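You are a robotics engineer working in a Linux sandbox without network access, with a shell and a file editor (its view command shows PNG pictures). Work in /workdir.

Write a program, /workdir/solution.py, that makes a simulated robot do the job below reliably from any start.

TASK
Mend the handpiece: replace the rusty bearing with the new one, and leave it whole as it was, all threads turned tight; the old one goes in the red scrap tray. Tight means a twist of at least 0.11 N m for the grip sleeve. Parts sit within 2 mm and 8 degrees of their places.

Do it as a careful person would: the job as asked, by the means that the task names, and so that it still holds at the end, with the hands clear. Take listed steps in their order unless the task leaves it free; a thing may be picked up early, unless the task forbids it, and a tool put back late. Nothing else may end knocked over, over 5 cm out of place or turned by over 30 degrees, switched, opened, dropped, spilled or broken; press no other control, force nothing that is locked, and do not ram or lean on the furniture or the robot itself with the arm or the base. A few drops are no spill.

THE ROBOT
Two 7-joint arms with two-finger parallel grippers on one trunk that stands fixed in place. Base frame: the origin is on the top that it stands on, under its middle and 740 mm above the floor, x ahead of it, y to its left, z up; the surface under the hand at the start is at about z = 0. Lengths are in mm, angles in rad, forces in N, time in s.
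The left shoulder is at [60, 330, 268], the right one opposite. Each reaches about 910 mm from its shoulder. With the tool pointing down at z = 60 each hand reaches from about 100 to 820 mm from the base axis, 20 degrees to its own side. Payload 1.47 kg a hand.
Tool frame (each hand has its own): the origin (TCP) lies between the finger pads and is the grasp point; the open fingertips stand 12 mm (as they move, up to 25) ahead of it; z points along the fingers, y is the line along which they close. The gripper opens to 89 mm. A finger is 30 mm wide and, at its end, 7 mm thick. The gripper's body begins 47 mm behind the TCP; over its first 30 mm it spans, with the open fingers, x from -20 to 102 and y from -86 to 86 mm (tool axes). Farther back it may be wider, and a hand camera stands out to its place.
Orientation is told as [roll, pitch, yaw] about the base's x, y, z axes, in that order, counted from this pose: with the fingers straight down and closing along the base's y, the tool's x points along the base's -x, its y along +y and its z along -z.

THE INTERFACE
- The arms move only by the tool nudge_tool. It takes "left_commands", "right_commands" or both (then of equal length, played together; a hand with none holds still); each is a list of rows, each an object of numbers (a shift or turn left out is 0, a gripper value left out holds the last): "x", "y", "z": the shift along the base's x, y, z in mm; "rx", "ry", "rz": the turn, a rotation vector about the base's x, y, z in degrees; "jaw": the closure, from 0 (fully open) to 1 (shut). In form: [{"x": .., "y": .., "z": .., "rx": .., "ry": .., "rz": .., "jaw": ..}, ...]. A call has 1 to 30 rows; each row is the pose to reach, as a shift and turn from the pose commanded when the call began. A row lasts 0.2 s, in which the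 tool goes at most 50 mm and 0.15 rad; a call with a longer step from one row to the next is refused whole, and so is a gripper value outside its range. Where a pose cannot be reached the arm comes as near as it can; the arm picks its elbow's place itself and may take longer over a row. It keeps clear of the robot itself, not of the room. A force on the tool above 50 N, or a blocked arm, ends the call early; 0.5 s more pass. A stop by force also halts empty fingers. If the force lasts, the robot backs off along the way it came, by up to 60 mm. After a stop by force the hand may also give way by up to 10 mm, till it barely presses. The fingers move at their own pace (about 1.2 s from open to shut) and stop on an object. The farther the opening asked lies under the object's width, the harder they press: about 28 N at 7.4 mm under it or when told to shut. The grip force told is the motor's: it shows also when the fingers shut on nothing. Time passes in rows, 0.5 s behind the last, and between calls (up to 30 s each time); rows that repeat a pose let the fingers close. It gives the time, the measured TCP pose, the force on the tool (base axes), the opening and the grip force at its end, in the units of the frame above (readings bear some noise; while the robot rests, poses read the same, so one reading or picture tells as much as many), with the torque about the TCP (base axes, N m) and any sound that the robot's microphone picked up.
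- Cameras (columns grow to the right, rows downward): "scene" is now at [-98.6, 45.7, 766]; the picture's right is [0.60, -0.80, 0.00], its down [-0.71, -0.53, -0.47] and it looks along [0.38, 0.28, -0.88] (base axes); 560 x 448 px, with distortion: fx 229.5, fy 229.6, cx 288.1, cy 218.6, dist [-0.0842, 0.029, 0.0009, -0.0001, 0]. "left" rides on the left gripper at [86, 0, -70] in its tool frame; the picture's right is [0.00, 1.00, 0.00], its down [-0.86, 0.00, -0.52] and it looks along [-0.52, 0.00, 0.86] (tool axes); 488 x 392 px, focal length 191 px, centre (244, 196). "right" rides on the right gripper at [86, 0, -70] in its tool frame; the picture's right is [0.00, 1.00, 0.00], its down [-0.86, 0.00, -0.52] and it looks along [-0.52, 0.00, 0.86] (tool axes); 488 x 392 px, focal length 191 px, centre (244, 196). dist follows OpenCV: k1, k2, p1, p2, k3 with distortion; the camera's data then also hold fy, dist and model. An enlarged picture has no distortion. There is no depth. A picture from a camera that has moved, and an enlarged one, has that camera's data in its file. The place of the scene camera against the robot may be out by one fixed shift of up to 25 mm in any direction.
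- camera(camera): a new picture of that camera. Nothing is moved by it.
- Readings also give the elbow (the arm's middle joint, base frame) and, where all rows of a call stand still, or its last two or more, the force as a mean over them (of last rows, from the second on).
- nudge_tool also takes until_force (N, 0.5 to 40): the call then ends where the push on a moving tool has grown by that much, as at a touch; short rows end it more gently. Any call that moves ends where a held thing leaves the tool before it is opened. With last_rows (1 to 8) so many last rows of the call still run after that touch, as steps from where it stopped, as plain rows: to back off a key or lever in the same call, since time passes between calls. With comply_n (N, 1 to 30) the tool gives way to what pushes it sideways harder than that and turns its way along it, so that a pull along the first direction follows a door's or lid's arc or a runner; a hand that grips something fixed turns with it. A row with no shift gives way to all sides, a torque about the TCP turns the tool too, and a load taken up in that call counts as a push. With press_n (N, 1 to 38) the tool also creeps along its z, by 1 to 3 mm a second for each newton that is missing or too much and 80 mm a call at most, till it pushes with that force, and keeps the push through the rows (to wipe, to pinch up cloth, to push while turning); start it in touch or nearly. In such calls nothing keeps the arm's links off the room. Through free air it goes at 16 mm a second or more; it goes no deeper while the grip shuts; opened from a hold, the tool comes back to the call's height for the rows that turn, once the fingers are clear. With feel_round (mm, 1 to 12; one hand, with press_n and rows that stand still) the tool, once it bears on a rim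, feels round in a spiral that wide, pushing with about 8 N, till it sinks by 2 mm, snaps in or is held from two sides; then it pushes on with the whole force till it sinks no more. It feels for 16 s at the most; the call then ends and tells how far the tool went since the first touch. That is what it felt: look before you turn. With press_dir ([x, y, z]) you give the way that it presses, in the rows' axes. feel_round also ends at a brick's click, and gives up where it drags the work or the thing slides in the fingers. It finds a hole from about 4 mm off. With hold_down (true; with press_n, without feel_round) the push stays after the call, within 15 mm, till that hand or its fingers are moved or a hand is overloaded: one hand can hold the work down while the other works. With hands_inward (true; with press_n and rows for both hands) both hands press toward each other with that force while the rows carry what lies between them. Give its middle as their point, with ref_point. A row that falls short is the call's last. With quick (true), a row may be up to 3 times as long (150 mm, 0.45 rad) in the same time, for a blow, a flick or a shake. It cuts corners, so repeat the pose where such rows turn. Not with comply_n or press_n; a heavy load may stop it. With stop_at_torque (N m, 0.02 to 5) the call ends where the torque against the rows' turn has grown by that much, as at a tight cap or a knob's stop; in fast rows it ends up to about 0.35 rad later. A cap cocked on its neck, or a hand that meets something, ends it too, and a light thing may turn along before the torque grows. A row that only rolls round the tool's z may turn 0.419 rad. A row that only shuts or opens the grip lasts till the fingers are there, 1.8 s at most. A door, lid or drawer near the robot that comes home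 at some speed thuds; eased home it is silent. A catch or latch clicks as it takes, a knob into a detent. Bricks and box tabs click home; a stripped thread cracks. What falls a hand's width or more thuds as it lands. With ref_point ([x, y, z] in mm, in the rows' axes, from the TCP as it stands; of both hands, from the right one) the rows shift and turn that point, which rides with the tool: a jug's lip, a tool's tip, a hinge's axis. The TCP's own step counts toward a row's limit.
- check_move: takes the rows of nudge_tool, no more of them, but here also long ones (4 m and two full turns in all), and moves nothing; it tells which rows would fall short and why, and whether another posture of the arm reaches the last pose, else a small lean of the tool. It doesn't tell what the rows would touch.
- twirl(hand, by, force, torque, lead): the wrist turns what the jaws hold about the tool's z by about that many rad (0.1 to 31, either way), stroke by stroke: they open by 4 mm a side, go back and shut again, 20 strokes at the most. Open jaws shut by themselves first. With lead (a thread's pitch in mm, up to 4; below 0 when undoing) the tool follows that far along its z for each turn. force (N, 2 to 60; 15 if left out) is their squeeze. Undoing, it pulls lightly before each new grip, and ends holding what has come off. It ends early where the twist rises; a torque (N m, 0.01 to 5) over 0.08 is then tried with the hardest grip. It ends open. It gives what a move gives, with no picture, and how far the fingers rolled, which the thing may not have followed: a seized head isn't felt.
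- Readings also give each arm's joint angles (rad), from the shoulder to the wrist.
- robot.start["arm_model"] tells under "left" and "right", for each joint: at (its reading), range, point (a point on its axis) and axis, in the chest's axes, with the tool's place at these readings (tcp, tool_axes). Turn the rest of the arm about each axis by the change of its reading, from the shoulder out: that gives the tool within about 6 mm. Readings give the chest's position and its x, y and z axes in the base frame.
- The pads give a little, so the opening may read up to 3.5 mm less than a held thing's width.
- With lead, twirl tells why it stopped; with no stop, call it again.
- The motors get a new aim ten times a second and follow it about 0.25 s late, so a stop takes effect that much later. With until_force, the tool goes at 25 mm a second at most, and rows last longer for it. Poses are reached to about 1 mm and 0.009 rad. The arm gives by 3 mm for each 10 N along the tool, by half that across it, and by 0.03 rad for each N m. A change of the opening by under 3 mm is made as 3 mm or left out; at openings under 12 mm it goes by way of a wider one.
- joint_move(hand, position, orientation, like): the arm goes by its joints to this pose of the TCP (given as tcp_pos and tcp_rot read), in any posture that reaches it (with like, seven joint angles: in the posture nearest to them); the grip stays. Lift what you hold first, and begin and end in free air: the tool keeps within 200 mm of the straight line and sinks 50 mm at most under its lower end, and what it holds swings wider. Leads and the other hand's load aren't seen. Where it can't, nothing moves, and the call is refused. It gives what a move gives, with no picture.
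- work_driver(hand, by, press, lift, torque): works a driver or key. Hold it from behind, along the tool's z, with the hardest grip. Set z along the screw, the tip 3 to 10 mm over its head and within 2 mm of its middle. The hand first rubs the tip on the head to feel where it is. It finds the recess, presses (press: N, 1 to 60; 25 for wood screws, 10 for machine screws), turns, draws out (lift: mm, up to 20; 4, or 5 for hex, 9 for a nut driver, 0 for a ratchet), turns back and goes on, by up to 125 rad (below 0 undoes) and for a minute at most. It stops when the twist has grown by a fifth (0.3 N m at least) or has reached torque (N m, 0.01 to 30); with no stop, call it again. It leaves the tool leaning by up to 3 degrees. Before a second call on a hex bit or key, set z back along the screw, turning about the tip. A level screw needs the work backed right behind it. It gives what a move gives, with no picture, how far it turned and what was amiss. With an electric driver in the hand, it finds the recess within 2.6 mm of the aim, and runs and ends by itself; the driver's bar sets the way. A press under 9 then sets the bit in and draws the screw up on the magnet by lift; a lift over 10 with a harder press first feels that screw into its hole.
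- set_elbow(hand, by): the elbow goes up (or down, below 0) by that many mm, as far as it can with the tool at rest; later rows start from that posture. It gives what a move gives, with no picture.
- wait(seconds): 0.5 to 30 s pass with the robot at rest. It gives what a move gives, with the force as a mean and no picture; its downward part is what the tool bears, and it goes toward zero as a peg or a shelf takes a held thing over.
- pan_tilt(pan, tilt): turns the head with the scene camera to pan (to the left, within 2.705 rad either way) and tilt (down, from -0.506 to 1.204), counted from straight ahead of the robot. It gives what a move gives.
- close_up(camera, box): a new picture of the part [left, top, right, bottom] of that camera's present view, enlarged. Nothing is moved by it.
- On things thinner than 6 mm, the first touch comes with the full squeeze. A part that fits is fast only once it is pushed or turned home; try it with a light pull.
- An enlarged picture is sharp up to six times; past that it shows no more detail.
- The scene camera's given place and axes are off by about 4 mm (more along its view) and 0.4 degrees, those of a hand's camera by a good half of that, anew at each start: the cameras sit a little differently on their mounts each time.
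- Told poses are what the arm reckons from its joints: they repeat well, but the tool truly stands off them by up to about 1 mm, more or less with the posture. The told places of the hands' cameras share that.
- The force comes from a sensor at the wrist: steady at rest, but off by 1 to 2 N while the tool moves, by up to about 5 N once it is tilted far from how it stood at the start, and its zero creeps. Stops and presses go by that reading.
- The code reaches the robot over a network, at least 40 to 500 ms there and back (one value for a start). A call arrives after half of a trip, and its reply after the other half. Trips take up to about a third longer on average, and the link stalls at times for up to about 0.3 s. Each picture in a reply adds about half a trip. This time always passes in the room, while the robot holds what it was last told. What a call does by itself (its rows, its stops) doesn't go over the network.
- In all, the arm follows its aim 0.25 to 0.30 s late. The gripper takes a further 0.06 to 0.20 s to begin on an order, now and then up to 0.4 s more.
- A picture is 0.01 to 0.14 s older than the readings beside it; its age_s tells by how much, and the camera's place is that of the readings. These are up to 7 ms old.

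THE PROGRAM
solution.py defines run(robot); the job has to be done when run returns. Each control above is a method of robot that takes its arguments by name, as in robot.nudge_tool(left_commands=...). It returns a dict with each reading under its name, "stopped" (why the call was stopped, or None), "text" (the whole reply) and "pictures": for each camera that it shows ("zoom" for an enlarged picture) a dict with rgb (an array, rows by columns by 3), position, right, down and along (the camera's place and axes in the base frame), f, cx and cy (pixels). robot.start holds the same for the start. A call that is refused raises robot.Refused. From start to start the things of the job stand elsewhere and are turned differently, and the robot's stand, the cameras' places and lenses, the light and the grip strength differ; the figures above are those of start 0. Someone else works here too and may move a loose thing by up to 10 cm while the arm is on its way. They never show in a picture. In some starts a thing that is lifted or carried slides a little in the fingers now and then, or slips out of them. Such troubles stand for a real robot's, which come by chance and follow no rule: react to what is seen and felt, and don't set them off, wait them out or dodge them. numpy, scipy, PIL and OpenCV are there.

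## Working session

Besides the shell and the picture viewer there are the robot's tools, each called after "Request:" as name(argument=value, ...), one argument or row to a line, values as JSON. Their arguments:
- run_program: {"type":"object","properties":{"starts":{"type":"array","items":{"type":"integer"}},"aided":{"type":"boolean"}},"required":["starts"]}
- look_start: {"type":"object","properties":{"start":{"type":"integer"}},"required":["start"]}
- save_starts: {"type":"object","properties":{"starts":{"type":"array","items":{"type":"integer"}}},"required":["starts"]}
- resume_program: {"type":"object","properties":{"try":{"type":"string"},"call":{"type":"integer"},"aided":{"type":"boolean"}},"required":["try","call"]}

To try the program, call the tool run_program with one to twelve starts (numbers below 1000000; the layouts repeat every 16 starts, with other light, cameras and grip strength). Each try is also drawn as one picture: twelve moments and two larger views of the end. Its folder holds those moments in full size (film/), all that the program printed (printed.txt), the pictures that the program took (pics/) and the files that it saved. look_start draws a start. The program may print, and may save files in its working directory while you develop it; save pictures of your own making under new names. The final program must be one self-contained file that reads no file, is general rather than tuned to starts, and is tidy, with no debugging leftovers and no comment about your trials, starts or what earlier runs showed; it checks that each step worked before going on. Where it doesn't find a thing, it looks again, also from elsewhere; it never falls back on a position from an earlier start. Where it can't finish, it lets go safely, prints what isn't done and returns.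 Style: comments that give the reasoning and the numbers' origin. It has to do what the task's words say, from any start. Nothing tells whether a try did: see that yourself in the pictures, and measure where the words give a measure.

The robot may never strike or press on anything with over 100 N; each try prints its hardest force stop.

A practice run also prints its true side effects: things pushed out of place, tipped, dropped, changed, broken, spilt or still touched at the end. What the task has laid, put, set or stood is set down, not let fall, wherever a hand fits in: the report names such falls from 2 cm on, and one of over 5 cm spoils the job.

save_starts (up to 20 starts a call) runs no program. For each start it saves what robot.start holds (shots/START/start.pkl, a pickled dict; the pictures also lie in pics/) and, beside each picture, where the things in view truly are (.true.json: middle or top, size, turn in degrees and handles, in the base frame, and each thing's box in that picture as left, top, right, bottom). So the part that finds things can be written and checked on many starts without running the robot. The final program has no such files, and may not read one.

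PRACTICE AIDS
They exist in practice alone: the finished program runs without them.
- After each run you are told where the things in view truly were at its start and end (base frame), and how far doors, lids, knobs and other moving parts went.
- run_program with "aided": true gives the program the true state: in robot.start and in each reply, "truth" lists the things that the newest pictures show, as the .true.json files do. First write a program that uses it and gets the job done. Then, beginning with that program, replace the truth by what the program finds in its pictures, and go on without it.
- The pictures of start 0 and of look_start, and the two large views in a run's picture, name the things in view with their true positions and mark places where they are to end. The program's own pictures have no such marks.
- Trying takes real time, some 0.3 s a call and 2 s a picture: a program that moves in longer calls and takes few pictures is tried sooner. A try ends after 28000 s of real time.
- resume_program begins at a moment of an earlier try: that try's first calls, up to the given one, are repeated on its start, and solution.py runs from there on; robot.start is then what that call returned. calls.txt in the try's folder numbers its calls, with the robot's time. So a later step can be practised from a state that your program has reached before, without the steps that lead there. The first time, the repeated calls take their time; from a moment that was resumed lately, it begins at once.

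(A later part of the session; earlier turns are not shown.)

```bash
cd /workdir; cat src/f_job.py
```

```text
# ------------------------------------------------------------------------------------------------
# The job. The handpiece stands upright in a bolted holder. Its parts come off upward in the order
# bur, dust cap, grip sleeve, collar, bearing, and go on again the other way round.
# ------------------------------------------------------------------------------------------------

class Part:
    def __init__(self, name, shape, seat, lead, width, rests=0, slack=1.0, handle=0, ways=None):
        self.name, self.shape = name, shape
        self.seat = seat        # the height of its foot on the handpiece
        self.lead = lead        # how far its foot stands ahead of the TCP when it is held
        self.width = width      # the opening that the fingers read on it
        self.rests = rests      # how far above its seat it stays till it is screwed or pressed home
        self.slack = slack      # how far off a picture may put its height there
        self.handle = handle    # how far past its middle it is gripped when it has fallen
        # The ways in which it can come to rest: the tilt of its axis and the height of its middle.
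        self.ways = ways or [(0, shape.height / 2), (math.pi / 2, shape.radius)]
        self.long = shape.height > 4 * shape.radius
        self.centred = [(shape, -shape.height / 2 * UP)]

    def judge(self, views, pose):
        """Any straight edge passes for the bur's shank, so the blue band on it must show as well."""
        if self.shape is CUTTER:
            # The band is 5 to 7 mm past the middle.
            blues = [view.blueness(pose(np.outer(np.arange(-14, 12), UP))) for view in views]
            bands = [blue[18:23].max() - max(np.median(blue[:14]), blue[-1]) for blue in blues]
            pose.match += np.clip(np.mean(bands) - 0.2, -0.4, 0.1) * 2
        return pose


# Each lead gives the deepest grip that keeps the pads on the part alone and the fingertips off what lies under it.
BUR = Part('bur', CUTTER, 143, 48, 5.0, 0, 2.5, handle=18, ways=[(1.525, 2.4)])
CAP = Part('dust cap', NOSE, 151, 25.5, 12.6, 1, 1.5, ways=[(0, 5), (math.pi / 2, 6.4), (2.2, 6.8), (math.pi, 5)])
SLEEVE = Part('grip sleeve', TUBE, 86, 36, 23.2, 3, 1.5, handle=4, ways=[(0, 32), (1.62, 11.3)])
COLLAR = Part('collar', BRASS_RING, 129, 25.5, 11.8)
OLD = Part('rusty bearing', RUSTY_RING, 124, 19, 12.5)
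NEW = Part('new bearing', SEALED_RING, 124, 19, 12.7)

SPINDLE_TOP = 161.0
BAND, HEAD = 31.0, 44.0    # how far the bur's blue band and the widest place of its head are from its tip
BEARING_PEG, SPARE_PEG, BUR_BLOCK = np.array([[-22.0, -16, 0], [22, -16, 0], [0, 20, 0]])   # on the board
BOARD_TOP, PEG_SHOULDER, BLOCK_TOP, TRAY_FLOOR = 10.0, 18.0, 26.0, 4.0    # the block's hole ends at the board's top
BOARD = [(PLATE, np.zeros(3)), (BLOCK, BUR_BLOCK), (FUNNEL, BUR_BLOCK), (PEG, SPARE_PEG), (PEG, BEARING_PEG)]
HOMES = {NEW: at(BEARING_PEG, PEG_SHOULDER), BUR: at(BUR_BLOCK, BOARD_TOP)}    # their feet on the board
TRAVEL = 238.0    # TCP height: the fingertips clear the bur by 18 mm, and a held bur the spindle by 29 mm
LOW = 110.0       # TCP height: the fingertips clear the tallest loose part by 20 mm
STROKE = 2.9      # the wrist's turn in one stroke on the sleeve
PADS = np.array([0.0, 0.0, 20.0])    # where the pads take a small part, in the tool's frame
STEEP = 0.5       # the hand leans more than this only to right a fallen part
TIP_OVER = -0.95  # a ring that lay on its side, let go at this lean, is 20 degrees past its tipping point

# Steps to try after a miss, toward the camera and across. A picture tells the first less well, so they come first.
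ASIDE = sorted(((x, y) for x in range(-2, 3) for y in range(-2, 3) if 0 < x * x + y * y < 6),
               key=lambda step: step[0] ** 2 + 2 * step[1] ** 2)

# The hand as points in the tool's frame, from boxes: x from, x to, half width, and the z of the front.
HAND = np.array([(x, y, front - behind)
                 for least, most, side, front in ((-15, 15, 30, FINGERTIP), (-15, 15, 42, 5), (-12, 12, 68, -8),
                                                  (-40, 40, 53, -47), (0, 113, 20, -60))
                 for x in np.linspace(least, most, 2 + (most - least) // 12)
                 for y in np.linspace(-side, side, 2 + side // 6) for behind in (0, 30)])
WRIST = np.array([at(55 * toward(k * math.pi / 6), -behind) for k in range(12) for behind in range(130, 390, 25)])


def alone(shape):
    return [(shape, np.zeros(3))]


class Bench:
    """Where things are, and how the hand gets to them."""

    def __init__(self, robot):
        self.arms = [Arm(robot, 'left'), Arm(robot, 'right')]
        self.arm = None                 # the arm at work; the other one waits out of the way
        self.stand = self.axis = None   # the handpiece's measured pose, and its axis as last seen
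        self.board = self.tray = None
        self.plan = self.clear = None   # a plan of the bench, and the free room at each of its cells
        self.back = None                # the x at which the bare bench ends and the leaflet stands
        self.barred = []                # places and bearings at which the hand has met something
        self.mounted = [OLD, COLLAR, SLEEVE, CAP, BUR]
        self.on_board = {NEW: HOMES[NEW]}    # part: its foot in the board's frame
        self.parked = {}                     # part: where its foot was last seen
        self.lost_at = None                  # where to begin looking for a part that is in none of these

    def rest(self, arm):
        """Put an arm high up at its own side."""
        azimuth = arm.sign * math.radians(80)
        arm.jump(at(arm.shoulder + 380 * toward(azimuth), 450), azimuth)

    def rise(self, height=TRAVEL):
        arm = self.arm
        if arm.aim[2] < height - 1:
            arm.move(at(arm.aim, height))
        if lean_of(arm.aim_tool) < -STEEP:
            arm.move(arm.aim, facing(bearing_of(arm.aim_tool)))

    def use(self, arm, place, bearing, lean=0.0):
        """Bring an arm high over a place, after sending the other away."""
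        if arm is not self.arm:
            self.rest(self.arms[1 - self.arms.index(arm)])
        self.arm = arm
        arm.jump(at(place, 400), bearing, lean)

    def travel(self, place, tool, height=TRAVEL):
        """Go over everything to above a place. A steep lean is taken up only there, as the wrist sweeps wide."""
        arm = self.arm
        self.rise(height)
        if abs(arm.joints[2]) > 1.7:    # left to itself, the elbow wanders till a joint is at its end
            azimuth, distance = arm.polar(arm.aim)
            high = at(arm.shoulder + np.clip(distance, 250, 500) * toward(azimuth), 400)
            arm.swing(high, facing(azimuth))
            arm.jump(high, azimuth)
        steep = lean_of(tool) < -STEEP
        arm.swing(at(place, height), facing(bearing_of(tool)) if steep else tool)
        if steep:
            arm.settle(at(place, height), tool)

    def touch(self, height, step=0.8, force=3.0):
        """Go down to a TCP height. Returns the height at which something was met, or None."""
        arm = self.arm
        reached = arm.move(at(arm.aim, height), step=step, rest=1, until_force=force)
        if arm.fell_short():
            raise Trouble('the hand does not reach down to %s' % np.round(at(arm.tcp, height)))
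        return None if reached else arm.tcp[2]

    def barring(self, reason):
        """The trouble of having met something; the hand will face another way here next time."""
        self.barred.append((self.arm.tcp, bearing_of(self.arm.tool)))
        return Trouble(reason)

    def descend(self, place, tool):
        """Bring the TCP down to a place: briskly where the air is known to be free, else feeling its way."""
        arm, known = self.arm, self.obstacles(place)
        room = self.room(place, tool, known[known[:, 3] > 40])
        if room < -8:
            raise Trouble('there is no room for the hand at %s' % np.round(place))
        arm.move(at(place, arm.aim[2]), tool)
        if room > 8 and arm.aim[2] > LOW:
            arm.move(at(place, max(place[2], LOW)))
        if self.touch(place[2], step=5, force=8) is not None:
            raise self.barring('the hand met something on its way down to %s' % np.round(place))

    def loose(self):
        """The feet of the parts that stand on the bench, on the board or in the tray."""
        return {**self.parked, **{part: self.board(foot) for part, foot in self.on_board.items()}}

    def lost(self, part):
        return part not in self.mounted and part not in self.loose()

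    def lose(self, part, place):
        """Strike a part from the record of where things are."""
        self.mounted = [other for other in self.mounted if other is not part]
        self.on_board.pop(part, None)
        self.parked.pop(part, None)
        self.lost_at = at(place, 0)

    def ground(self, place):
        """The height of what a loose part would rest on at a place."""
        for pose, shape, height in ((self.board, PLATE, BOARD_TOP), (self.tray, TRAY, TRAY_FLOOR)):
            if (np.abs((place - pose.origin) @ pose.axes)[:2] < shape.half).all():
                return height
        return 0.0

    def obstacles(self, place):
        """What stands about, as upright cylinders (x, y, radius, height), save what is at the place, if any."""
        things = [(self.axis, 56, 12), (self.axis, 36, 55), (self.axis, 13, 150), (self.axis, 7, 195)]
        things += [(np.zeros(2), 60, 900)] + [(arm.shoulder, 65, 900) for arm in self.arms]
        # The leaflet leans back by 30 degrees.
        things += [((self.back + z / 2 + 5000, self.axis[1]), 5000, z + 45) for z in range(0, 270, 45)]
        things += [(foot, part.shape.radius, foot[2] + part.shape.height) for part, foot in self.loose().items()]
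        things += [(self.board(BUR_BLOCK), 14, BLOCK_TOP)]
        things += [(self.board(peg), 5, PEG.height) for peg in (SPARE_PEG, BEARING_PEG)]
        things += [(point, 2, TRAY.height) for point in self.tray(TRAY.edges(None)[0][::2])]
        return np.array([(*centre[:2], radius, height) for centre, radius, height in things
                         if place is None or apart(centre, place) > 12])

    def room(self, place, tool, known):
        """How far the hand stays from obstacles with the TCP at a place, up to 30 mm; less if out of reach."""
        body = place + np.vstack([HAND, WRIST]) @ tool.T
        beside = np.linalg.norm(body[:, None, :2] - known[:, :2], axis=-1) - known[:, 2]
        return min(np.maximum(beside, 3 * (body[:, 2:] - known[:, 3])).min(), 30) - 5 * self.arm.strain(place, tool)

    def best_tool(self, place, choices, lean=None, gaps=None):
        """The tool's axes for working with the TCP at a place, out of choices of (the wrist's roll, its worth):
        within reach, with room for the hand, and leaning no more than that takes. Worth counts like mm of room."""
        azimuth, known = self.arm.polar(place)[0], self.obstacles(place)
        barred = [bearing - azimuth for spot, bearing in self.barred if apart(spot, place) < 20]

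        def merit(roll, worth, lean):
            tool = facing(azimuth + roll, lean)
            room = self.room(place, tool, known)
            worth += room + 4 * min(room, 0) - 150 * lean - 50 * sum(abs(wrap(roll - other)) < 0.4 for other in barred)
            if gaps:
                # A plan tells no heights. Most things are low, but keep the camera off them if it can be.
                hand = place + HAND @ tool.T
                worth += gaps(hand[hand[:, 2] < 45]).min(initial=20) + 10 * np.mean(gaps(hand) > 10)
            return worth

        leans = np.arange(0, 0.41, 0.04) if lean is None else [lean]
        roll, worth, lean = max(((*choice, lean) for choice in choices for lean in leans), key=lambda c: merit(*c))
        LOG('stance', place, roll, lean, worth, merit(roll, worth, lean) + 150 * lean - worth, self.room(place, facing(azimuth + roll, lean), known))
        return facing(azimuth + roll, lean)

    def stance(self, place, liked=None, lean=None, gaps=None):
        """The best tool for a place, facing as liked if that is about as good."""
        liked = 0 if liked is None else np.clip(wrap(liked - self.arm.polar(place)[0]), -2.3, 2.3)
        rolls = np.r_[liked, np.linspace(-2.3, 2.3, 31)]
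        if lean is not None and lean < -STEEP:
            # The wrist then reaches only to the sides; the arm's own side is the emptier one.
            liked, rolls = -self.arm.sign * math.pi / 2, rolls[np.abs(rolls) > 1.2]
        return self.best_tool(place, [(roll, -2 * abs(roll - liked)) for roll in rolls], lean, gaps)

    def see_around(self, place):
        return Plan(self.arm.look(place, 170), place, 150, 0)

    def handpiece(self):
        return ([(MOTOR, np.zeros(3)), (SPINDLE, np.zeros(3))]
                + [(part.shape, part.seat * UP) for part in self.mounted])

    def survey(self):
        """Look over the bench from one place after another till all three things are found."""
        left, right = self.arms
        for arm, place, bearing in ((right, (300, 100), 180), (left, (330, 420), 150), (left, (260, 130), -140),
                                    (right, (330, -150), 140), (right, (330, -420), -150), (left, (200, 600), 170)):
            # Leaning back by 0.35 rad, the camera looks almost straight down.
            self.use(arm, place, math.radians(bearing), -0.35)
            plan = Plan(arm.look(), place, 400)
            # A leaflet shows the holder too, so a teal patch counts only if a handpiece stands on it.
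            for patch in plan.find('holder', 3):
                if self.axis is None and patch.match > 0.15:
                    view = arm.look(at(patch.origin, 110), 110)
                    found = fit(view, self.handpiece(), Pose(patch.origin), [16, 16, 0, 0, 0, 0])
                    LOG('holder', patch.origin, patch.match, found.origin, found.match)
                    self.axis = found.origin if found.match > 0.3 else None
            for name in ('board', 'tray'):
                found, known = plan.find(name)[0], getattr(self, name)
                LOG(name, found.origin, found.match)
                if found.match > 0.55 and (known is None or found.match > known.match):
                    setattr(self, name, found)
            if self.axis is not None and apart(self.axis, place) < 220 and self.plan is None:
                self.plan, self.clear = plan, plan.bench(self.axis)
                behind = (self.clear > 25) & (np.abs(plan.places[..., 1] - self.axis[1]) < 100)
                self.back = plan.places[behind][:, 0].max(initial=self.axis[0] + 150) + 25
            if self.plan and self.board and self.tray:
                self.board = self.fit_board(self.board)
                return
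        raise Trouble('the handpiece, the parts board and the scrap tray were not all found')

    def fit_board(self, rough):
        """The board's exact pose. Its outline is nearly square, so all four quarter turns are tried."""
        view = self.arm.look(at(rough.origin, 10), 70)
        pieces = BOARD + ([(SEALED_RING, self.on_board[NEW])] if NEW in self.on_board else [])
        fits = [fit(view, pieces, rough.moved(np.r_[0, 0, 0, k * math.pi / 2 * UP]), [10, 10, 0, 0, 0, 0.2])
                for k in range(4)]
        LOG('board fits', np.array([f.match for f in fits]))
        return max(fits, key=lambda found: found.match)

    def measure_camera(self):
        """Find the camera's mounting error and the handpiece's axis together, from views all round.

        Rolling the wrist swings the error about while the handpiece stays, which tells them apart.
        The arm nearer to the handpiece does the job: it is the stiffer one there.
        """
        arm, views = min(self.arms, key=lambda a: a.polar(self.axis)[1]), []
        azimuth = arm.polar(self.axis)[0]
        self.use(arm, self.axis, azimuth)
        arm.swing(at(self.axis, 260), facing(azimuth - 2.0))
        arm.fingers(70)
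        pose = fit(arm.look(at(self.axis, 130), 60), self.handpiece(), Pose(self.axis), [16, 16, 0, 0, 0, 0])
        LOG('first', pose.origin, pose.match)
        if pose.match < 0.25:
            raise Trouble('the handpiece is not where it was seen')
        for roll, height in ((-2.0, 205), (-1.2, 165), (-0.4, 240), (0.4, 205), (1.2, 165), (2.0, 240)):
            arm.swing(at(pose.origin, height), facing(azimuth + roll))
            views.append(arm.look(at(pose.origin, 160), 30 if height > 200 else 42))
        # Each view's own fit gives a start; the mounting error makes them differ by a few mm.
        fits = [fit(view, self.handpiece(), pose, [12, 12, 0, 0, 0, 0]) for view in views]
        pixels = [view.project(found(SPINDLE_TOP * UP)) for view, found in zip(views, fits)]
        LOG('fits', np.array([np.r_[f.origin[:2], f.match] for f in fits]))

        def scatter(values):
            for view in views:
                view.remount(np.r_[values[2:], 0, 0, 0])
            return np.r_[np.concatenate([view.project(at(values, SPINDLE_TOP)) - pixel
                                         for view, pixel in zip(views, pixels)]), values[2:] / 2]

        rough = least_squares(scatter, np.r_[pose.origin[:2], 0, 0, 0], loss='soft_l1').x
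        pose, mount = refine(views, self.handpiece(), Pose(at(rough, 0)), [1, 1, 0.5, 0.002, 0.002, 0], 5,
                             np.r_[rough[2:], 0, 0, 0])
        LOG('mount', rough, pose.origin, 1000 * pose.axes[:2, 2], pose.match, mount[:3], 1000 * mount[3:])
        if pose.match < 0.35:
            raise Trouble('the camera could not be measured against the handpiece')
        arm.mount, self.stand, self.axis = mount, pose, at(pose(SPINDLE_TOP * UP), 0)

    def see_axis(self):
        """Look where the spindle's top is; the arm's own error changes a little with its posture."""
        view = self.arm.look(self.stand((SPINDLE_TOP - 6) * UP), 20)
        found = fit(view, self.handpiece(), self.stand, [2, 2, 0, 0, 0, 0])
        LOG('axis', found(SPINDLE_TOP * UP) - self.stand(SPINDLE_TOP * UP), found.match)
        self.axis = at((found if found.match > 0.4 else self.stand)(SPINDLE_TOP * UP), 0)

    def see_height(self, part, low, high):
        """The height of a part's foot on the spindle, looked for between two heights; None if not seen."""
        middle, half = (low + high) / 2, (high - low) / 2
        view = self.arm.look(at(self.axis, middle + part.shape.height / 2), 0.45 * part.shape.height + 0.7 * half + 12)
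        shape = part.shape.above(SPINDLE_TOP + 2 - part.seat) if part is BUR else part.shape
        upright = turn(bearing_of(view.tool) * UP)    # its x points to the camera
        found = fit(view, alone(shape), Pose(at(self.axis, middle), upright), [0, 0.6, half, 0, 0, 0])
        LOG('height', part.name, found.origin - self.axis, found.match)
        # The sleeve's bare nose looks half like the cap.
        return found.origin[2] if found.match > (0.55 if part is CAP else 0.3) else None

    def lookouts(self, place):
        """Take the hand to one viewpoint after another: over a place, from other sides, then around it."""
        azimuth = self.arm.polar(place)[0]
        around = [(place + far * toward(azimuth + k * math.pi / 3), 0) for far in (140, 300) for k in range(6)]
        for spot, roll in [(place, -1.6), (place, 1.6)] + around:
            spot = self.arm.within_reach(spot)
            tool = facing(self.arm.polar(spot)[0] + roll)
            if self.room(at(spot, TRAVEL), tool, self.obstacles(spot)) > 0:
                try:
                    self.travel(spot, tool)
                except Trouble:    # the robot's own body may be in the way; the next viewpoint will do
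                    if self.arm.emptied():
                        raise
                else:
                    yield spot

    def go_over(self, name, offset, height, lean=None):
        """Go over a point of the board or of the tray, which someone may have moved meanwhile.

        Returns the point and the tool's axes for working there with the TCP at a height.
        """
        def see(centre):
            found = Plan(self.arm.look(at(centre, 8), 190), centre, 170, 10).find(name)[0]
            LOG(name, 'again', found.origin, found.match)
            if found.match > 0.45:
                setattr(self, name, self.fit_board(found) if name == 'board' else found)
            return found.match > 0.45

        for _ in range(4):
            place = getattr(self, name)(offset)
            tool = self.stance(at(place, height), lean=lean)
            self.travel(place, tool)
            if not see(place) and not any(see(spot) for spot in self.lookouts(place)):
                break
            if apart(getattr(self, name)(offset), place) < 7 and apart(self.arm.aim, place) < 3:
                return getattr(self, name)(offset), tool
        raise Trouble('the %s was not found' % name)

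    def see_block(self):
        """The board's pose anew, from a close look at the block for the bur."""
        view = self.arm.look(at(self.board(BUR_BLOCK), BLOCK_TOP), 28)
        found = fit(view, BOARD[:4], self.board, [4, 4, 0, 0, 0, 0.04])
        LOG('block', found(BUR_BLOCK) - self.board(BUR_BLOCK), found.match)
        if found.match < 0.28:
            raise Trouble('the board is not where it was')
        self.board = found
        return found

    def see_standing(self, part, foot, span):
        """The foot of a part that stands upright within a span of a place; None if it is not seen."""
        view = self.arm.look(foot + part.shape.height / 2 * UP, 0.4 * part.shape.height + span + 10)
        shape = part.shape.above(BLOCK_TOP + 4 - BOARD_TOP) if part is BUR else part.shape
        found = fit(view, alone(shape), Pose(foot), [span, span, 0, 0, 0, 0])
        LOG('standing', part.name, found.origin, found.origin - foot, found.match)
        return found.origin if found.match > (0.35 if part is BUR else 0.5) else None

    def resting_fits(self, view, part, place, span):
        """Fits of a part's middle within a span of a place, in every way that it can rest; the best first."""
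        fits = []
        for tilt, height in part.ways:
            lying = math.sin(tilt) > 0.1
            for yaw in np.arange(12 if lying else 1) * math.pi / 6:
                start = Pose(at(place, self.ground(place) + height), turn(yaw * UP), tilt=tilt)
                free = [span, min(span, 14), 0, 0, 0, 0.27] if lying else [span, span, 0, 0, 0, 0]
                fits.append(part.judge([view], fit(view, part.centred, start, free)))
        return sorted(fits, key=lambda pose: -pose.match)

    def see_resting(self, part, place):
        """The pose of a loose part's middle from three sides: one view can't tell which way a ring faces."""
        spot, views = self.arm.within_reach(place), []
        for roll in (-1.5, 0, 1.5):
            tool = facing(self.arm.polar(spot)[0] + roll)
            self.travel(spot, tool)
            if apart(spot, self.axis) > 20 and self.room(at(spot, LOW), tool, self.obstacles(spot)) > 8:
                self.arm.move(at(spot, LOW), rest=1)
            views.append(self.arm.look(place, 0.5 * part.shape.height + 12))
        starts = [pose for view in views for pose in self.resting_fits(view, part, place, 6)[:5]]
        doubt = [2, 2, 2, 0.03, 0.1, 0.2]
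        fits = [part.judge(views, refine(views, part.centred, pose, doubt, 7)[0]) for pose in starts]
        return max(fits, key=lambda pose: pose.match)

    def specks_in_tray(self, part):
        """The tray's dark corners outdo any speck in it, so look over its floor for the part's own shape."""
        floor = Pose(at(self.tray.origin, TRAY_FLOOR), self.tray.axes)
        found = fit(self.arm.look(floor.origin, 60), alone(part.shape), floor, np.r_[TRAY.half - 7, 0, 0, 0, 0])
        LOG('tray speck', found.origin, found.match)
        return [at(found.origin, 0)] if found.match > 0.38 else []

    def search_for(self, part, place):
        """Find a loose part among the specks around a place. Returns the pose of its middle."""
        others = self.obstacles(None)
        known = [*others, *[(x, y, 2, BOARD_TOP) for x, y, _ in self.board(PLATE.edges(None)[0])]]
        for spot in self.lookouts(place):
            specks, fits = Plan(self.arm.look(spot, 190), spot, 170, 5).specks(7, known), []
            if apart(spot, self.tray.origin) < 120 and not part.long:
                specks = self.specks_in_tray(part) + specks
            for speck in specks:
                close = self.arm.look(at(speck, 6), 0.9 * part.shape.height + 16)
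                pose = self.resting_fits(close, part, speck, 6 + part.shape.height / 2)[0]
                LOG('speck', speck, pose.origin, pose.match)
                # A fit may have strayed onto a known part nearby, and one ring is much like another.
                if pose.match > 0.42 and all(apart(pose.origin, thing) > thing[2] + 1 for thing in others):
                    fits.append(pose)
                    if pose.match > 0.62:
                        break
            for rough in sorted(fits, key=lambda pose: -pose.match)[:2]:
                found = self.see_resting(part, rough.origin)
                if found.match > (0.5 if part.long else 0.47):    # straight edges are common
                    return found
                known.append((*rough.origin[:2], 8, 5))
        raise Trouble('the %s was not found' % part.name)

    def choose_spot(self, part, lean=0.0, across=False):
        """Look for a bare spot to put a part on. Returns it and the tool's axes there, which may be asked
        to face across the way to the handpiece."""
        for _ in range(5):
            spot = self.free_spot(part)
            place, way = at(spot, part.lead), self.axis - spot
            liked = math.atan2(way[0], -way[1]) if across else None
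            self.travel(spot, facing(bearing_of(self.stance(place, liked, lean))))
            plan = self.see_around(spot)
            # The smallest part shows in about a hundred cells, the tip of the hand's shadow in a few.
            if plan.things()[plan.gap_to(spot) < 26].sum() < 20:
                return spot, self.stance(place, liked, lean, plan.gaps([(*spot[:2], 20, 0)]))
            self.avoid(spot)
        raise Trouble('no place was found for the %s' % part.name)

    def avoid(self, spot):
        self.clear = np.minimum(self.clear, self.plan.gap_to(spot) - 15)

    def free_spot(self, part):
        """A bare place near the handpiece, with room for the hand all round and well within its reach."""
        gap_to = self.plan.gap_to
        wants = [(self.clear, 50), (gap_to(self.axis), 115), (gap_to(self.board.origin), 105),
                 (gap_to(self.tray.origin), 95), (gap_to(np.zeros(2)), 190), (self.back - self.plan.places[..., 0], 60)]
        wants += [(gap_to(arm.shoulder), 240) for arm in self.arms] + [(-gap_to(self.arm.shoulder), -600)]
        wants += [(gap_to(foot), 90 if SLEEVE in (part, other) else 60) for other, foot in self.parked.items()]
        cost = (gap_to(self.axis) + sum(8 * np.maximum(least - value, 0) for value, least in wants)
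                + 1000 * (self.clear < 25))
        LOG('spot cost', float(cost.min()), self.plan.places[np.unravel_index(cost.argmin(), cost.shape)])
        return at(self.plan.places[np.unravel_index(cost.argmin(), cost.shape)], 0)
```

```bash
cd /workdir; cat src/g_steps.py
```

```text
class Job(Bench):
    def __init__(self, robot):
        super().__init__(robot)
        self.held = None                # the part in the fingers,
        self.in_hand = None             # and its pose in the tool's frame
        self.laying = None              # if it was picked up fallen: the lean at which to lay it down
        self.unloaded = np.zeros(3)     # the force reading with nothing touched
        self.tray_tries = 2             # tries left to lift the old bearing if it falls into the tray

    # ---- small moves ----

    def ease(self, shift, limit, wring=0.0, strokes=60):
        """Push down or pull up by `shift`, with about `limit` at most. Returns whether it got there.

        A load along the tool bends the arm sideways too, which would jam the part: so give way.
        Wringing to and fro about the part's axis turns most of the friction away from the push.
        """
        arm, way = self.arm, math.copysign(1, shift)
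        goal, straight, heights = arm.tcp[2] + shift, arm.aim_tool, []
        trace = []  #DEV
        pivot = self.in_hand.origin if self.held else TCP
        wring *= math.cos(lean_of(straight))    # a level hand would swing the whole arm about
        for stroke in itertools.count():
            load, to_go = arm.force - self.unloaded, way * (goal - arm.tcp[2])
            spare = limit + way * load[2]
            heights.append(way * arm.tcp[2])
            trace.append('%.1f:%.1f(%.0f)' % (arm.tcp[2], load[2], np.hypot(*load[:2])))  #DEV
            done = to_go < 0.3 or (stroke > 0 and (arm.heard('pop') or arm.heard('snap')))
            if done or stroke == strokes or (stroke > 2 and spare < 3 and heights[-1] - heights[-4] < 0.5):
                break
            # The arm gives by 0.3 mm a newton along the tool and by half of that across it.
            step = np.clip(0.3 * spare, -1, 3.0 if wring and limit > 12 else 1.2)
            aside = 0.12 * load[:2] * (np.hypot(*load[:2]) > 1)
            arm.move(arm.aim + arm.aim_tool @ pivot + np.r_[aside, way * step],
                     turn(wring * (-1) ** stroke * UP) @ straight, pivot, step=1.5, rest=2, loaded=True)
        LOG('ease', wring, ' '.join(trace))
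        if wring:
            arm.move(arm.aim + arm.aim_tool @ pivot + [0.12, 0.12, 0.25] * load, straight, pivot, rest=1, loaded=True)
        return done

    def take(self, part, foot, tool, lead=None):
        """Go down or up along a part that stands upright with its foot at a place, and grip it."""
        arm = self.arm
        if arm.opening < part.width + 10:
            arm.fingers(part.width + 14)
        # However the tool leans, the middle of the pads comes to the same place on the part.
        goal = foot + ((lead or part.lead) - PADS[2]) * UP - tool @ PADS
        if np.linalg.norm(turn_vector(tool @ arm.aim_tool.T)) > 0.5:
            arm.swing(at(goal, arm.aim[2]), tool)
        arm.settle(at(goal, max(arm.aim[2], goal[2])), tool)
        if arm.aim[2] > goal[2] + 0.5 and self.touch(goal[2], step=4, force=6) is not None:
            # The tool stands off its told place by up to 1 mm, so at the very end the fingertips may meet the ground.
            if arm.tcp[2] > goal[2] + 1.2:
                raise self.barring('the fingers met something on the way to the %s' % part.name)
            arm.move(arm.aim + 0.5 * UP, rest=1)
        self.grip(part, foot, UP)

    def grip(self, part, foot, axis, allowed=2.0):
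        """Shut the fingers on a part, given its foot, the direction of its axis, and how far its width may be off."""
        arm = self.arm
        self.unloaded = arm.force.copy()
        arm.fingers(0)
        width = arm.opening
        if abs(width - part.width) > allowed:
            arm.fingers(max(width, part.width) + 14)
            raise self.barring('the fingers closed to %.1f mm on the %s' % (width, part.name))
        # The pads centre the part along y, and square it.
        x, _, z = axis @ arm.aim_tool
        self.in_hand = Pose((foot - arm.tcp) @ arm.tool * [1, 0, 1], facing(0, math.atan2(-x, -z)).T)
        self.held, self.laying, arm.holding = part, None, width

    def release(self):
        self.arm.fingers(self.held.width + 14)
        self.held, self.arm.holding = None, 0.0

    def note_drop(self):
        """If the held part has left the fingers, it counts as lost from where the hand is."""
        if self.held and self.arm.emptied():
            self.lose(self.held, self.arm.tcp)
            self.held, self.arm.holding = None, 0.0

    def held_lean(self):
        """The tool's lean at which the held part is upright."""
        return lean_of(self.in_hand.axes.T)

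    def held_pose(self):
        return Pose(self.foot(), self.arm.tool @ self.in_hand.axes)

    def note_held(self, pose):
        arm = self.arm
        self.in_hand = Pose((pose.origin - arm.tcp) @ arm.tool, arm.tool.T @ pose.axes)

    def see_held(self):
        """Measure how far the held part has slid down in the fingers since it was gripped."""
        part = self.held
        view = self.arm.look(self.held_pose()(part.shape.height / 2 * UP), 0.45 * part.shape.height + 13)
        pose = self.held_pose()
        was = self.in_hand.origin  #DEV
        if part is BUR:
            # The pads' edges look like its shank, so go by the blue band, on the side that faces the camera.
            slides = np.arange(-8, 22, 0.25)
            blue = view.blueness(pose(np.outer(BAND - slides, UP)) + TIP.radius * unit(at(view.eye - pose.origin, 0)))
            blue = np.convolve(blue - np.median(blue), np.hanning(9) / 4, 'same')
            slide = slides[blue.argmax()]
            LOG('band', slide, blue.max())
            # Deep between the pads the band may be too dark to show. Up to 2 mm come of how the bur leaned.
            if blue.max() > 0.3 and abs(slide) > 2.2:
                self.note_held(Pose(pose(-slide * UP), pose.axes))
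        else:
            pads = min(part.lead - 15, part.shape.height / 2 + 20) * UP
            span = 12 if part.long else 9    # from 4 mm up to as far down as it can go without falling
            guess = Pose(pose(pads - (span - 4) * UP), pose.axes)
            found = fit(view, [(part.shape, -pads)], guess, [0, 0.6, span, 0.015, 0, 0])
            if found.match > 0.35:
                self.note_held(Pose(found(-pads), pose.axes))
        LOG('held', part.name, self.in_hand.origin, 1.0 if part is BUR else found.match, 'was', was)

    def straighten(self, tool):
        """The bur swivels in the fingers on its round head, and more so when it is pushed aslant.
        Look where its tip is, and return the tool's axes that hold it upright."""
        # Its bright steel mirrors the bench, so hold it where the dark sleeve is behind it.
        sight, behind = tool @ (self.arm.lens - self.in_hand.origin), at(self.axis, SLEEVE.seat + 26)
        self.carry_to(behind + sight * (SPINDLE_TOP + 15 - behind[2]) / sight[2], tool)
        view = self.arm.look(self.foot(), 10)
        pose = self.held_pose()
        found = fit(view, alone(TIP), pose, [4, 4, 0, 0, 0, 0])
        LOG('tip', (found.origin - pose.origin) @ pose.axes, found.match)
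        if found.match > 0.65:
            shift = (found.origin - pose.origin) @ pose.axes
            self.note_held(pose.moved(np.r_[shift, np.cross(shift, UP) / HEAD]))
        return turn(np.cross(tool @ self.in_hand.axes[:, 2], UP)) @ tool

    def carry_over(self, place, tool):
        """Carry the held part to above a place, just so high that it clears the spindle even if it slides."""
        clear = SPINDLE_TOP + (24 if self.held.long else 15)
        self.travel(place, tool, clear + max(FINGERTIP, -(tool @ self.in_hand.origin)[2]))

    def carry_to(self, foot, tool):
        self.arm.settle(foot, tool, self.in_hand.origin, step=4, until_force=6)

    def foot(self):
        return self.arm.tcp + self.arm.tool @ self.in_hand.origin

    def lower(self, height, **options):
        """Lower the held part's foot to a height. Returns the foot's height at a touch, or None."""
        met = self.touch(self.arm.tcp[2] + height - self.foot()[2], **options)
        return None if met is None else self.foot()[2]

    def enter(self):
        """Wring the held part, which touches the spindle's top, 3 mm farther. Returns whether it goes."""
        if self.held is not NEW:
            return self.ease(-3, 8, wring=0.4)
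        # A bearing is a tight fit from the start. Caught by the chamfers, it sinks about 2 mm in two strokes.
        # If it does not, it stands on the rim, and more strokes would roll it off.
        return self.ease(-1.2, 15, wring=0.4, strokes=2) and self.ease(-2, 15, wring=0.4)

    def feel_in(self, mouth, tool, pitch):
        """Lower the held part 5 mm into or over a mouth. From its rim, look anew and try again a little aside."""
        spindle = mouth[2] == SPINDLE_TOP
        # A miss may swivel the bur, so it gets a second try in the middle.
        for x, y in [(0, 0)] * (2 if self.held is BUR else 1) + ASIDE:
            if self.held is BUR and spindle and lean_of(tool) > -STEEP:
                tool = self.straighten(tool)
            aside = turn(bearing_of(tool) * UP) @ [pitch * x, pitch * y, 0]
            self.carry_to(mouth + aside + 5 * UP, tool)
            self.unloaded = self.arm.force.copy()
            met = self.lower(mouth[2] - 5, step=0.6)
            LOG('entry', self.held.name, aside, met)
            if met is None or (spindle and self.enter()):
                return
            if self.held is BUR:    # it creeps up in the fingers with each push, and the rim tells how far
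                self.note_held(Pose(at(self.foot(), mouth[2]), self.held_pose().axes))
            self.arm.move(self.arm.aim + 16 * UP, step=8, loaded=True)
            self.see_held()
        raise Trouble('the %s does not find its way in' % self.held.name)

    # ---- at the handpiece ----

    def work_tool(self, lean=0.0):
        return self.stance(at(self.axis, 120), lean=lean)

    def stroke_tool(self, way):
        """The tool's axes at the start of a stroke on the sleeve, 1 to screw it down and -1 to undo it.
        The camera sweeps the side that faces away from the arm's base."""
        return facing(self.arm.polar(self.axis)[0] + way * STROKE / 2)

    def come_to_handpiece(self, part, lean=0.0):
        """Bring the open hand over the handpiece, and look where that stands."""
        self.travel(self.axis, self.work_tool(lean))
        self.arm.fingers(part.width + 14)
        self.arm.move(at(self.axis, 222), rest=1)
        self.see_axis()

    def see_on_spindle(self, part):
        """The height of a part's foot on the spindle, or None; it may be anywhere above its seat."""
        return self.see_height(part, part.seat - 2, SPINDLE_TOP if part in (OLD, NEW) else part.seat + 16)

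    def find_on_spindle(self, part):
        foot = self.see_on_spindle(part)
        if foot is None:
            self.lose(part, self.axis)
            raise Trouble('the %s is not seen on the handpiece' % part.name)
        return foot

    def take_off(self, part):
        arm = self.arm
        # The bur is gripped with the lean that the arm will need to reach its block.
        lean = lean_of(self.stance(self.board(HOMES[BUR]) + BUR.lead * UP)) if part is BUR else 0.0
        self.come_to_handpiece(part, lean)
        tool, foot = self.work_tool(lean), self.find_on_spindle(part)
        if abs(foot - part.seat) < part.slack + 0.2:
            foot = part.seat
        if part is SLEEVE:
            self.unscrew(foot)
        elif part is CAP:
            self.free_cap(foot, tool)
        else:
            self.take(part, at(self.axis, self.wring_up(foot, tool) if part is OLD else foot), tool)
        clear = SPINDLE_TOP + 3
        while self.foot()[2] < clear - 1:
            if part is OLD:
                moved = self.ease(clear - self.foot()[2], 15, wring=0.6)
            else:
                moved = self.ease(1.5, 10) or self.ease(2.5, 15, wring=0.4)
                if moved and abs(arm.force[2] - self.unloaded[2]) < 2.5:
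                    arm.move(arm.aim + max(clear - self.foot()[2], 0) * UP, step=3, rest=1, until_force=4)
            if not moved:
                self.release()
                raise Trouble('the %s does not come off' % part.name)
        self.mounted.remove(part)
        arm.move(arm.aim + 12 * UP)

    def wring_up(self, foot, tool):
        """Work the old bearing up near the spindle's top. It creeps in the pads, so grip deep and anew."""
        for _ in range(6):
            if foot > SPINDLE_TOP - 10:
                break
            self.take(OLD, at(self.axis, foot), tool, 18)
            self.ease(min(SPINDLE_TOP - 6 - foot, 17), 17, wring=0.6)
            self.release()
            foot = self.see_height(OLD, foot - 1, SPINDLE_TOP) or foot
        return foot

    def free_cap(self, foot, tool):
        """Pull the cap out of its snap fit, and end holding it.

        The pads slip at about 18 N. A cap that sits tighter is lifted by the sleeve, which ends 1 mm
        under it and rises by 1 mm a turn; after 2.3 turns the cap can't snap back.
        """
        arm = self.arm
        for strokes in (5, 1, 0):
            self.take(CAP, at(self.axis, foot), tool)
            self.ease(1.2, 26)
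            pull = self.unloaded[2] - arm.force[2]
            if pull < 7:
                return
            arm.move(arm.aim - 0.3 * pull * UP, step=2, rest=1, loaded=True)
            self.release()
            arm.fingers(SLEEVE.width + 14)
            sleeve = self.see_height(SLEEVE, SLEEVE.seat - 2, SLEEVE.seat + 5) or SLEEVE.seat
            for _ in range(strokes):
                self.take(SLEEVE, at(self.axis, sleeve), self.stroke_tool(-1))
                sleeve += STROKE / (2 * math.pi)
                arm.swing(arm.aim + STROKE / (2 * math.pi) * UP, self.stroke_tool(1), loaded=True)
                self.release()
            arm.swing(at(self.axis, CAP.seat + CAP.lead + 4), tool)
            foot = self.see_height(CAP, CAP.seat - 1, CAP.seat + 8) or CAP.seat + 1
        raise Trouble('the dust cap does not come off')

    def twirl(self, way, **options):
        """One stroke on the sleeve. Returns what the robot tells of it."""
        arm = self.arm
        if np.linalg.norm(turn_vector(self.stroke_tool(way) @ arm.tool.T)) > 0.3:
            if arm.opening < SLEEVE.width + 5:
                arm.fingers(SLEEVE.width + 12)
            arm.swing(at(self.axis, arm.aim[2]), self.stroke_tool(way))
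        return arm.do('twirl', by=way * STROKE, force=30 if way < 0 else 20, lead=way, **options)['text']

    def unscrew(self, foot):
        """Undo the sleeve's thread of three turns, and end holding it."""
        self.take(SLEEVE, at(self.axis, foot), self.stroke_tool(-1))
        if foot > SLEEVE.seat + 2:    # it may be off its thread already
            if self.ease(2.5, 6):
                return
            self.release()
            self.take(SLEEVE, at(self.axis, foot), self.stroke_tool(-1))
< truncated lines 287-402 >
...x(place[2], on_tips) + 8:
            raise Trouble('the %s did not meet its ground' % part.name)
        if met < on_tips + 1.5:    # so that the fingertips don't scrape as they open
            self.arm.move(self.arm.aim + 1.0 * UP)
        self.release()
        self.parked[part] = place

    def park(self, spot, tool):
        """Put the held part on a spot of the bench."""
        self.carry_over(spot, tool)
        try:
            self.set_down(spot, tool)
        except Trouble:
            self.avoid(spot)
            raise

    def park_bur(self):
        """Stand the held bur in the block on the board."""
        place, tool = self.go_over('board', BUR_BLOCK, BOARD_TOP + BUR.lead, self.held_lean())
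        goal = at(place, BOARD_TOP + BUR.lead)
        if self.room(goal, tool, self.obstacles(goal)) < -8 and lean_of(self.stance(goal)) > lean_of(tool) + 0.02:
            self.put_on(BUR)
            raise Trouble('the bur needs another grip to reach its block')
        self.see_held()
        self.descend(at(place, BLOCK_TOP + 15) - tool @ self.in_hand.origin, tool)
        place = self.see_block()(BUR_BLOCK)
        self.see_held()
        self.feel_in(at(place, BLOCK_TOP), tool, 2.0)    # the funnel catches a tip that is up to 1.6 mm off
        met = self.lower(BOARD_TOP - 7, step=1.0)
        LOG('bur in block', met)
        if met is None or met > BOARD_TOP + 6:
            raise Trouble('the bur did not go into its block')
        self.release()
        self.on_board[BUR] = HOMES[BUR]

    def scrap(self):
        """Lay the held bearing into the tray, and see that it lies there."""
        place, tool = self.go_over('tray', np.zeros(3), TRAY_FLOOR + FINGERTIP)
        self.set_down(at(place, TRAY_FLOOR), tool)
        self.tray_tries = 0
        self.arm.move(self.arm.aim + 30 * UP, rest=1)
        found = self.resting_fits(self.arm.look(at(place, TRAY_FLOOR), 26), OLD, place, 14)[0]
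        LOG('in tray', found.origin, found.match)
        self.parked[OLD] = at(found.origin, TRAY_FLOOR)
        if found.match < 0.35:    # brown on red has faint edges
            self.lose(OLD, place)

    def put_away(self):
        part = self.held
        if part is OLD:
            self.scrap()
        elif part and self.laying is not None:
            self.in_hand.origin[0] = 0    # it is not the foot that goes on the spot, but what the pads hold
            self.park(*self.choose_spot(part, self.laying, across=True))
            self.lose(part, self.parked[part])
        elif part is BUR:
            self.park_bur()
        elif part:
            self.park(*self.choose_spot(part, self.held_lean()))

    def come_to_part(self, part):
        """Bring the open hand close over a part on the board or on the bench.

        Returns the tool's axes for gripping it, and its foot, or None if it is no longer there.
        """
        arm = self.arm
        if part in self.on_board:
            offset = self.on_board[part]
            place, tool = self.go_over('board', offset, offset[2] + part.lead)
        else:
            place = self.parked[part]
            self.travel(place, self.stance(place + part.lead * UP))
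            if self.see_standing(part, place, 7) is None:
                return None, None
            gaps = self.see_around(place).gaps([(*place[:2], part.shape.radius + 3, place[2] + part.shape.height)])
            tool = self.stance(place + part.lead * UP, bearing_of(arm.aim_tool), gaps=gaps)
            self.travel(place, tool)
        arm.fingers(part.width + 14)
        self.descend(place + (part.shape.height + 20) * UP - tool @ PADS, tool)
        foot = self.see_standing(part, place, 7)
        if part is BUR and foot is not None:    # the block tells its place better than its thin shank does
            foot = self.see_block()(HOMES[BUR])
        return tool, foot

    def fetch(self, part):
        """Pick up a part that stands on the board or on the bench."""
        arm = self.arm
        tool, foot = self.come_to_part(part)
        self.lose(part, self.loose()[part])
        if foot is None:    # it may only be hidden from this side
            raise self.barring('the %s is not seen where it was' % part.name)
        lowest = FINGERTIP + 15 * abs(tool[2, 0])    # the fingertips' lowest corner stays just off the ground
        self.take(part, foot, tool, max(part.lead, self.ground(foot) + 0.6 + lowest - foot[2]))
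        arm.move(arm.aim + 26 * UP, step=3, until_force=8)

    # ---- parts that have slipped from the fingers, or have been moved ----

    def square_to_wall(self, place):
        """The two rolls of the wrist that close the fingers along the tray's wall, if that stands beside a place."""
        def outside():
            return np.abs((place - self.tray.origin) @ self.tray.axes)[:2] - TRAY.half

        if outside().max() < 30:
            view = self.arm.look(at(self.tray.origin, TRAY.height), 70)
            found = fit(view, alone(TRAY), self.tray, [10, 10, 0, 0, 0, 0.2])
            LOG('tray fit', found.origin, math.degrees(math.atan2(found.axes[1, 0], found.axes[0, 0])), found.match)
            self.tray = found if found.match > 0.3 else self.tray
        if not -25 < outside().max() < 20:
            return []
        x, y, _ = self.tray.axes[:, outside().argmax()]
        return [wrap(math.atan2(side * y, side * x) - self.arm.polar(place)[0]) for side in (1, -1)]

    def plan_grip(self, part, pose):
        """How to take a loose part: the TCP's place, the tool's axes, and whether nothing else lies close to it."""
        axis, half, radius = pose.axes[:, 2], part.shape.height / 2, part.shape.radius
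        handle = pose(part.handle * UP)
        place = at(handle, self.ground(handle) + FINGERTIP)
        spine = pose(np.outer(np.linspace(-half, half, 12), UP))
        self.rise()
        gaps = self.see_around(place).gaps([(x, y, radius + 1, z + radius) for x, y, z in spine])
        lonely = gaps(spine).min() > radius + 10
        # Beside a wall a ring can be taken in one way only: with the fingers' edges along the wall.
        # The wrist rolls 2.95 rad either way at most.
        choices = [(roll, 80) for roll in self.square_to_wall(place) if abs(roll) < 2.95 and not part.long]
        if abs(axis[2]) > 0.9:
            choices += [(roll, -2 * abs(roll)) for roll in np.linspace(-2.3, 2.3, 31)]
            return place, self.best_tool(place, choices, gaps=gaps), lonely
        # With its top toward the camera a part can be stood up, and a plain ring either way round.
        # Any other grip serves to bring it into the open.
        for step in range(32):
            askew = step * math.pi / 16
            roll = wrap(math.atan2(axis[1], axis[0]) + askew - self.arm.polar(place)[0])
            if step == 0 or (step == 16 and part in (COLLAR, OLD, NEW)):
                choices.append((np.clip(roll, -2.95, 2.95), 45))
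            elif abs(roll) < 2.6 and (abs(math.sin(askew)) < 0.6 or not part.long):
                choices.append((roll, -15 * abs(math.sin(askew))))
        return place, self.best_tool(place, choices, gaps=gaps), lonely

    def in_sweep(self, pads, tool, opening):
        """Whether a known part stands where the fingers, 30 mm wide and 7 mm thick, would shut on a place."""
        level, half = facing(bearing_of(tool))[:2, :2], np.array([15, opening / 2 + 7])
        return any(np.linalg.norm(np.maximum(np.abs((foot - pads)[:2] @ level) - half, 0)) < other.shape.radius + 1
                   for other, foot in self.loose().items())

    def take_fallen(self, part, pose, place, tool):
        """Pinch a part with the fingertips just off the ground."""
        arm, axis, lean = self.arm, pose.axes[:, 2], lean_of(tool)
        opening = part.width + 9 + (26 if part.long else 5) * abs(axis @ tool[:, 1])
        low = place[2] - FINGERTIP - (tool @ [15, 0, FINGERTIP])[2]    # the TCP's height when they touch
        # It is held near the fingertips' lowest corner: now if the hand leans, else when it is tipped over.
        # If a finger would take a neighbour along, or lands on something, try farther along.
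        for shift in (8, 11) if lean > 0.1 else (0, -8, 8) if part.long else (-8, 0, 8, -11, 11):
            start = place - tool @ [shift, 0, FINGERTIP - 4]
            self.travel(start, tool)
            if self.in_sweep(place - tool @ [shift, 0, 0], tool, opening):
                continue
            arm.fingers(opening)
            self.descend(at(start, low + 35), tool)
            if self.touch(low + 4, step=3, force=4) is None and self.touch(low - 6) is not None:
                break
        else:
            raise self.barring('the fingers do not come down beside the %s' % part.name)
        LOG('tips', arm.tcp[2] - low, 'shift', shift)
        # The fingertips come forward by about 1 mm as they shut from the sleeve's width.
        arm.move(arm.aim + (1.8 if part is SLEEVE else 0.8) * UP, rest=1)
        empty = arm.load()
        self.grip(part, pose(-part.shape.height / 2 * UP), axis, 2.0 if part.long else 8.5)    # a ring may be askew
        self.laying = lean
        arm.move(arm.aim + 14 * UP, step=3, rest=1, until_force=8)
        if self.ground(place) == BOARD_TOP and arm.load() > empty + 0.4:    # the board weighs 0.7 N
            self.touch(arm.aim[2] - 16)
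            self.release()
            raise self.barring('the fingers caught a peg with the %s' % part.name)
        arm.move(arm.aim + 12 * UP, step=3, until_force=8)

    def recover(self, part):
        """Find a lost part and get it upright again: on the spindle, on the board or on the bench."""
        self.arm.look()  #DEV
        if apart(self.lost_at, self.axis) < 30:
            self.come_to_handpiece(part)
            if self.see_on_spindle(part) is not None:
                self.mounted.append(part)
                return
        if part in HOMES and apart(self.lost_at, self.board(HOMES[part])) < 30:
            self.on_board[part] = HOMES[part]
            if self.come_to_part(part)[1] is not None:
                return
            del self.on_board[part]
        for moves in range(9):
            pose = self.search_for(part, self.lost_at)
            axis, ground, self.lost_at = pose.axes[:, 2], self.ground(pose.origin), at(pose.origin, 0)
            if SLEEVE in self.parked and apart(self.parked[SLEEVE], pose.origin) < 40:    # too tall to work beside
                self.avoid(pose.origin)
                self.fetch(SLEEVE)
                self.put_away()
                continue
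            place, tool, lonely = self.plan_grip(part, pose)
            in_the_open, stands, plumb = lonely or moves > 0, axis[2] > 0.9, lean_of(tool) < 0.1
            if part is OLD:    # even if it has fallen into the tray, it is better lifted and set down
                done = ground == TRAY_FLOOR and self.tray_tries <= 0
                self.tray_tries -= ground == TRAY_FLOOR
            else:
                done = stands and (part.long or (in_the_open and plumb))
            if done:
                self.parked[part] = at(pose.origin, ground)
                return
            self.take_fallen(part, pose, place, tool)
            squared, ahead = abs(self.arm.holding - part.width) < 1, axis @ tool[:, 0]
            LOG('fallen', part.name, 'lonely', lonely, 'plumb', plumb, 'squared', squared, 'ahead', ahead)
            if part.long and in_the_open and ahead > 0.9:    # it stands best on the spindle; a level hand reaches that
                self.put_on(part)
                self.rise()
                return
            if plumb and squared and not (part.long or stands) and (part is not CAP or ahead > -0.3):
                self.laying = TIP_OVER
            self.put_away()
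            if not self.lost(part):
                return
        raise Trouble('the %s could not be stood up' % part.name)

    # ---- the order of work ----

    def remove(self, part):
        self.put_away()
        if self.lost(part):
            self.recover(part)
        if part in self.mounted and part in (CAP, SLEEVE, COLLAR):
            spot, tool = self.choose_spot(part)
            self.take_off(part)
            self.park(spot, tool)
        elif part in self.mounted:
            self.take_off(part)
        self.put_away()
        if self.lost(part):
            raise Trouble('the %s is not where it was put' % part.name)

    def install(self, part):
        self.put_away()    # a part that would not go on is set down for a fresh grip
        if self.lost(part):
            self.recover(part)
        if part not in self.mounted:
            self.fetch(part)
            self.put_on(part)
        self.seat(part)

    def persist(self, step, *arguments):
        """Do a step; after a trouble, get clear and do it again from what is then found."""
        for attempts_left in range(5, -1, -1):
            LOG('==== step', step.__name__, *[a.name for a in arguments], attempts_left)
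            try:
                return step(*arguments)
            except Trouble as trouble:
                LOG('TROUBLE', trouble)
                self.note_drop()
                self.arm.look()  #DEV
                if self.held in self.mounted:
                    self.release()
                if not attempts_left or not self.arm:
                    raise
                self.rise()

    def let_go(self):
        """Lower what could not be put away till it rests on something, and open the fingers."""
        if self.held:
            spot = self.free_spot(self.held)
            self.travel(spot, self.stance(at(spot, self.held.lead)))
            self.touch(FINGERTIP - 2, step=4, force=4)
            self.release()

    def get_clear(self):
        """Put down what is still held, and take the hand up and away."""
        for step in (self.put_away, self.let_go, self.rise, lambda: self.rise(400)):
            try:
                step()
            except Trouble as trouble:
                print('While getting clear:', trouble)
                self.note_drop()

    def work(self):
        steps = [('find the handpiece, the parts board and the scrap tray', self.survey),
                 ('measure the camera', self.measure_camera)]
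        steps += [('take off the ' + part.name, self.remove, part) for part in (BUR, CAP, SLEEVE, COLLAR, OLD)]
        steps += [('fit the ' + part.name, self.install, part) for part in (NEW, COLLAR, SLEEVE, CAP, BUR)]
        steps = RESUME(self, steps)  #DEV
        try:
            while steps:
                KEEP(self, steps)  #DEV
                self.persist(*steps[0][1:])
                steps.pop(0)
            print('Done: the new bearing is in, the handpiece is whole and tight, the old bearing is in the tray.')
        except Trouble as trouble:
            print('Stopped: %s. Not done: %s.' % (trouble, '; '.join(step[0] for step in steps)))
        if self.arm:
            self.get_clear()
```

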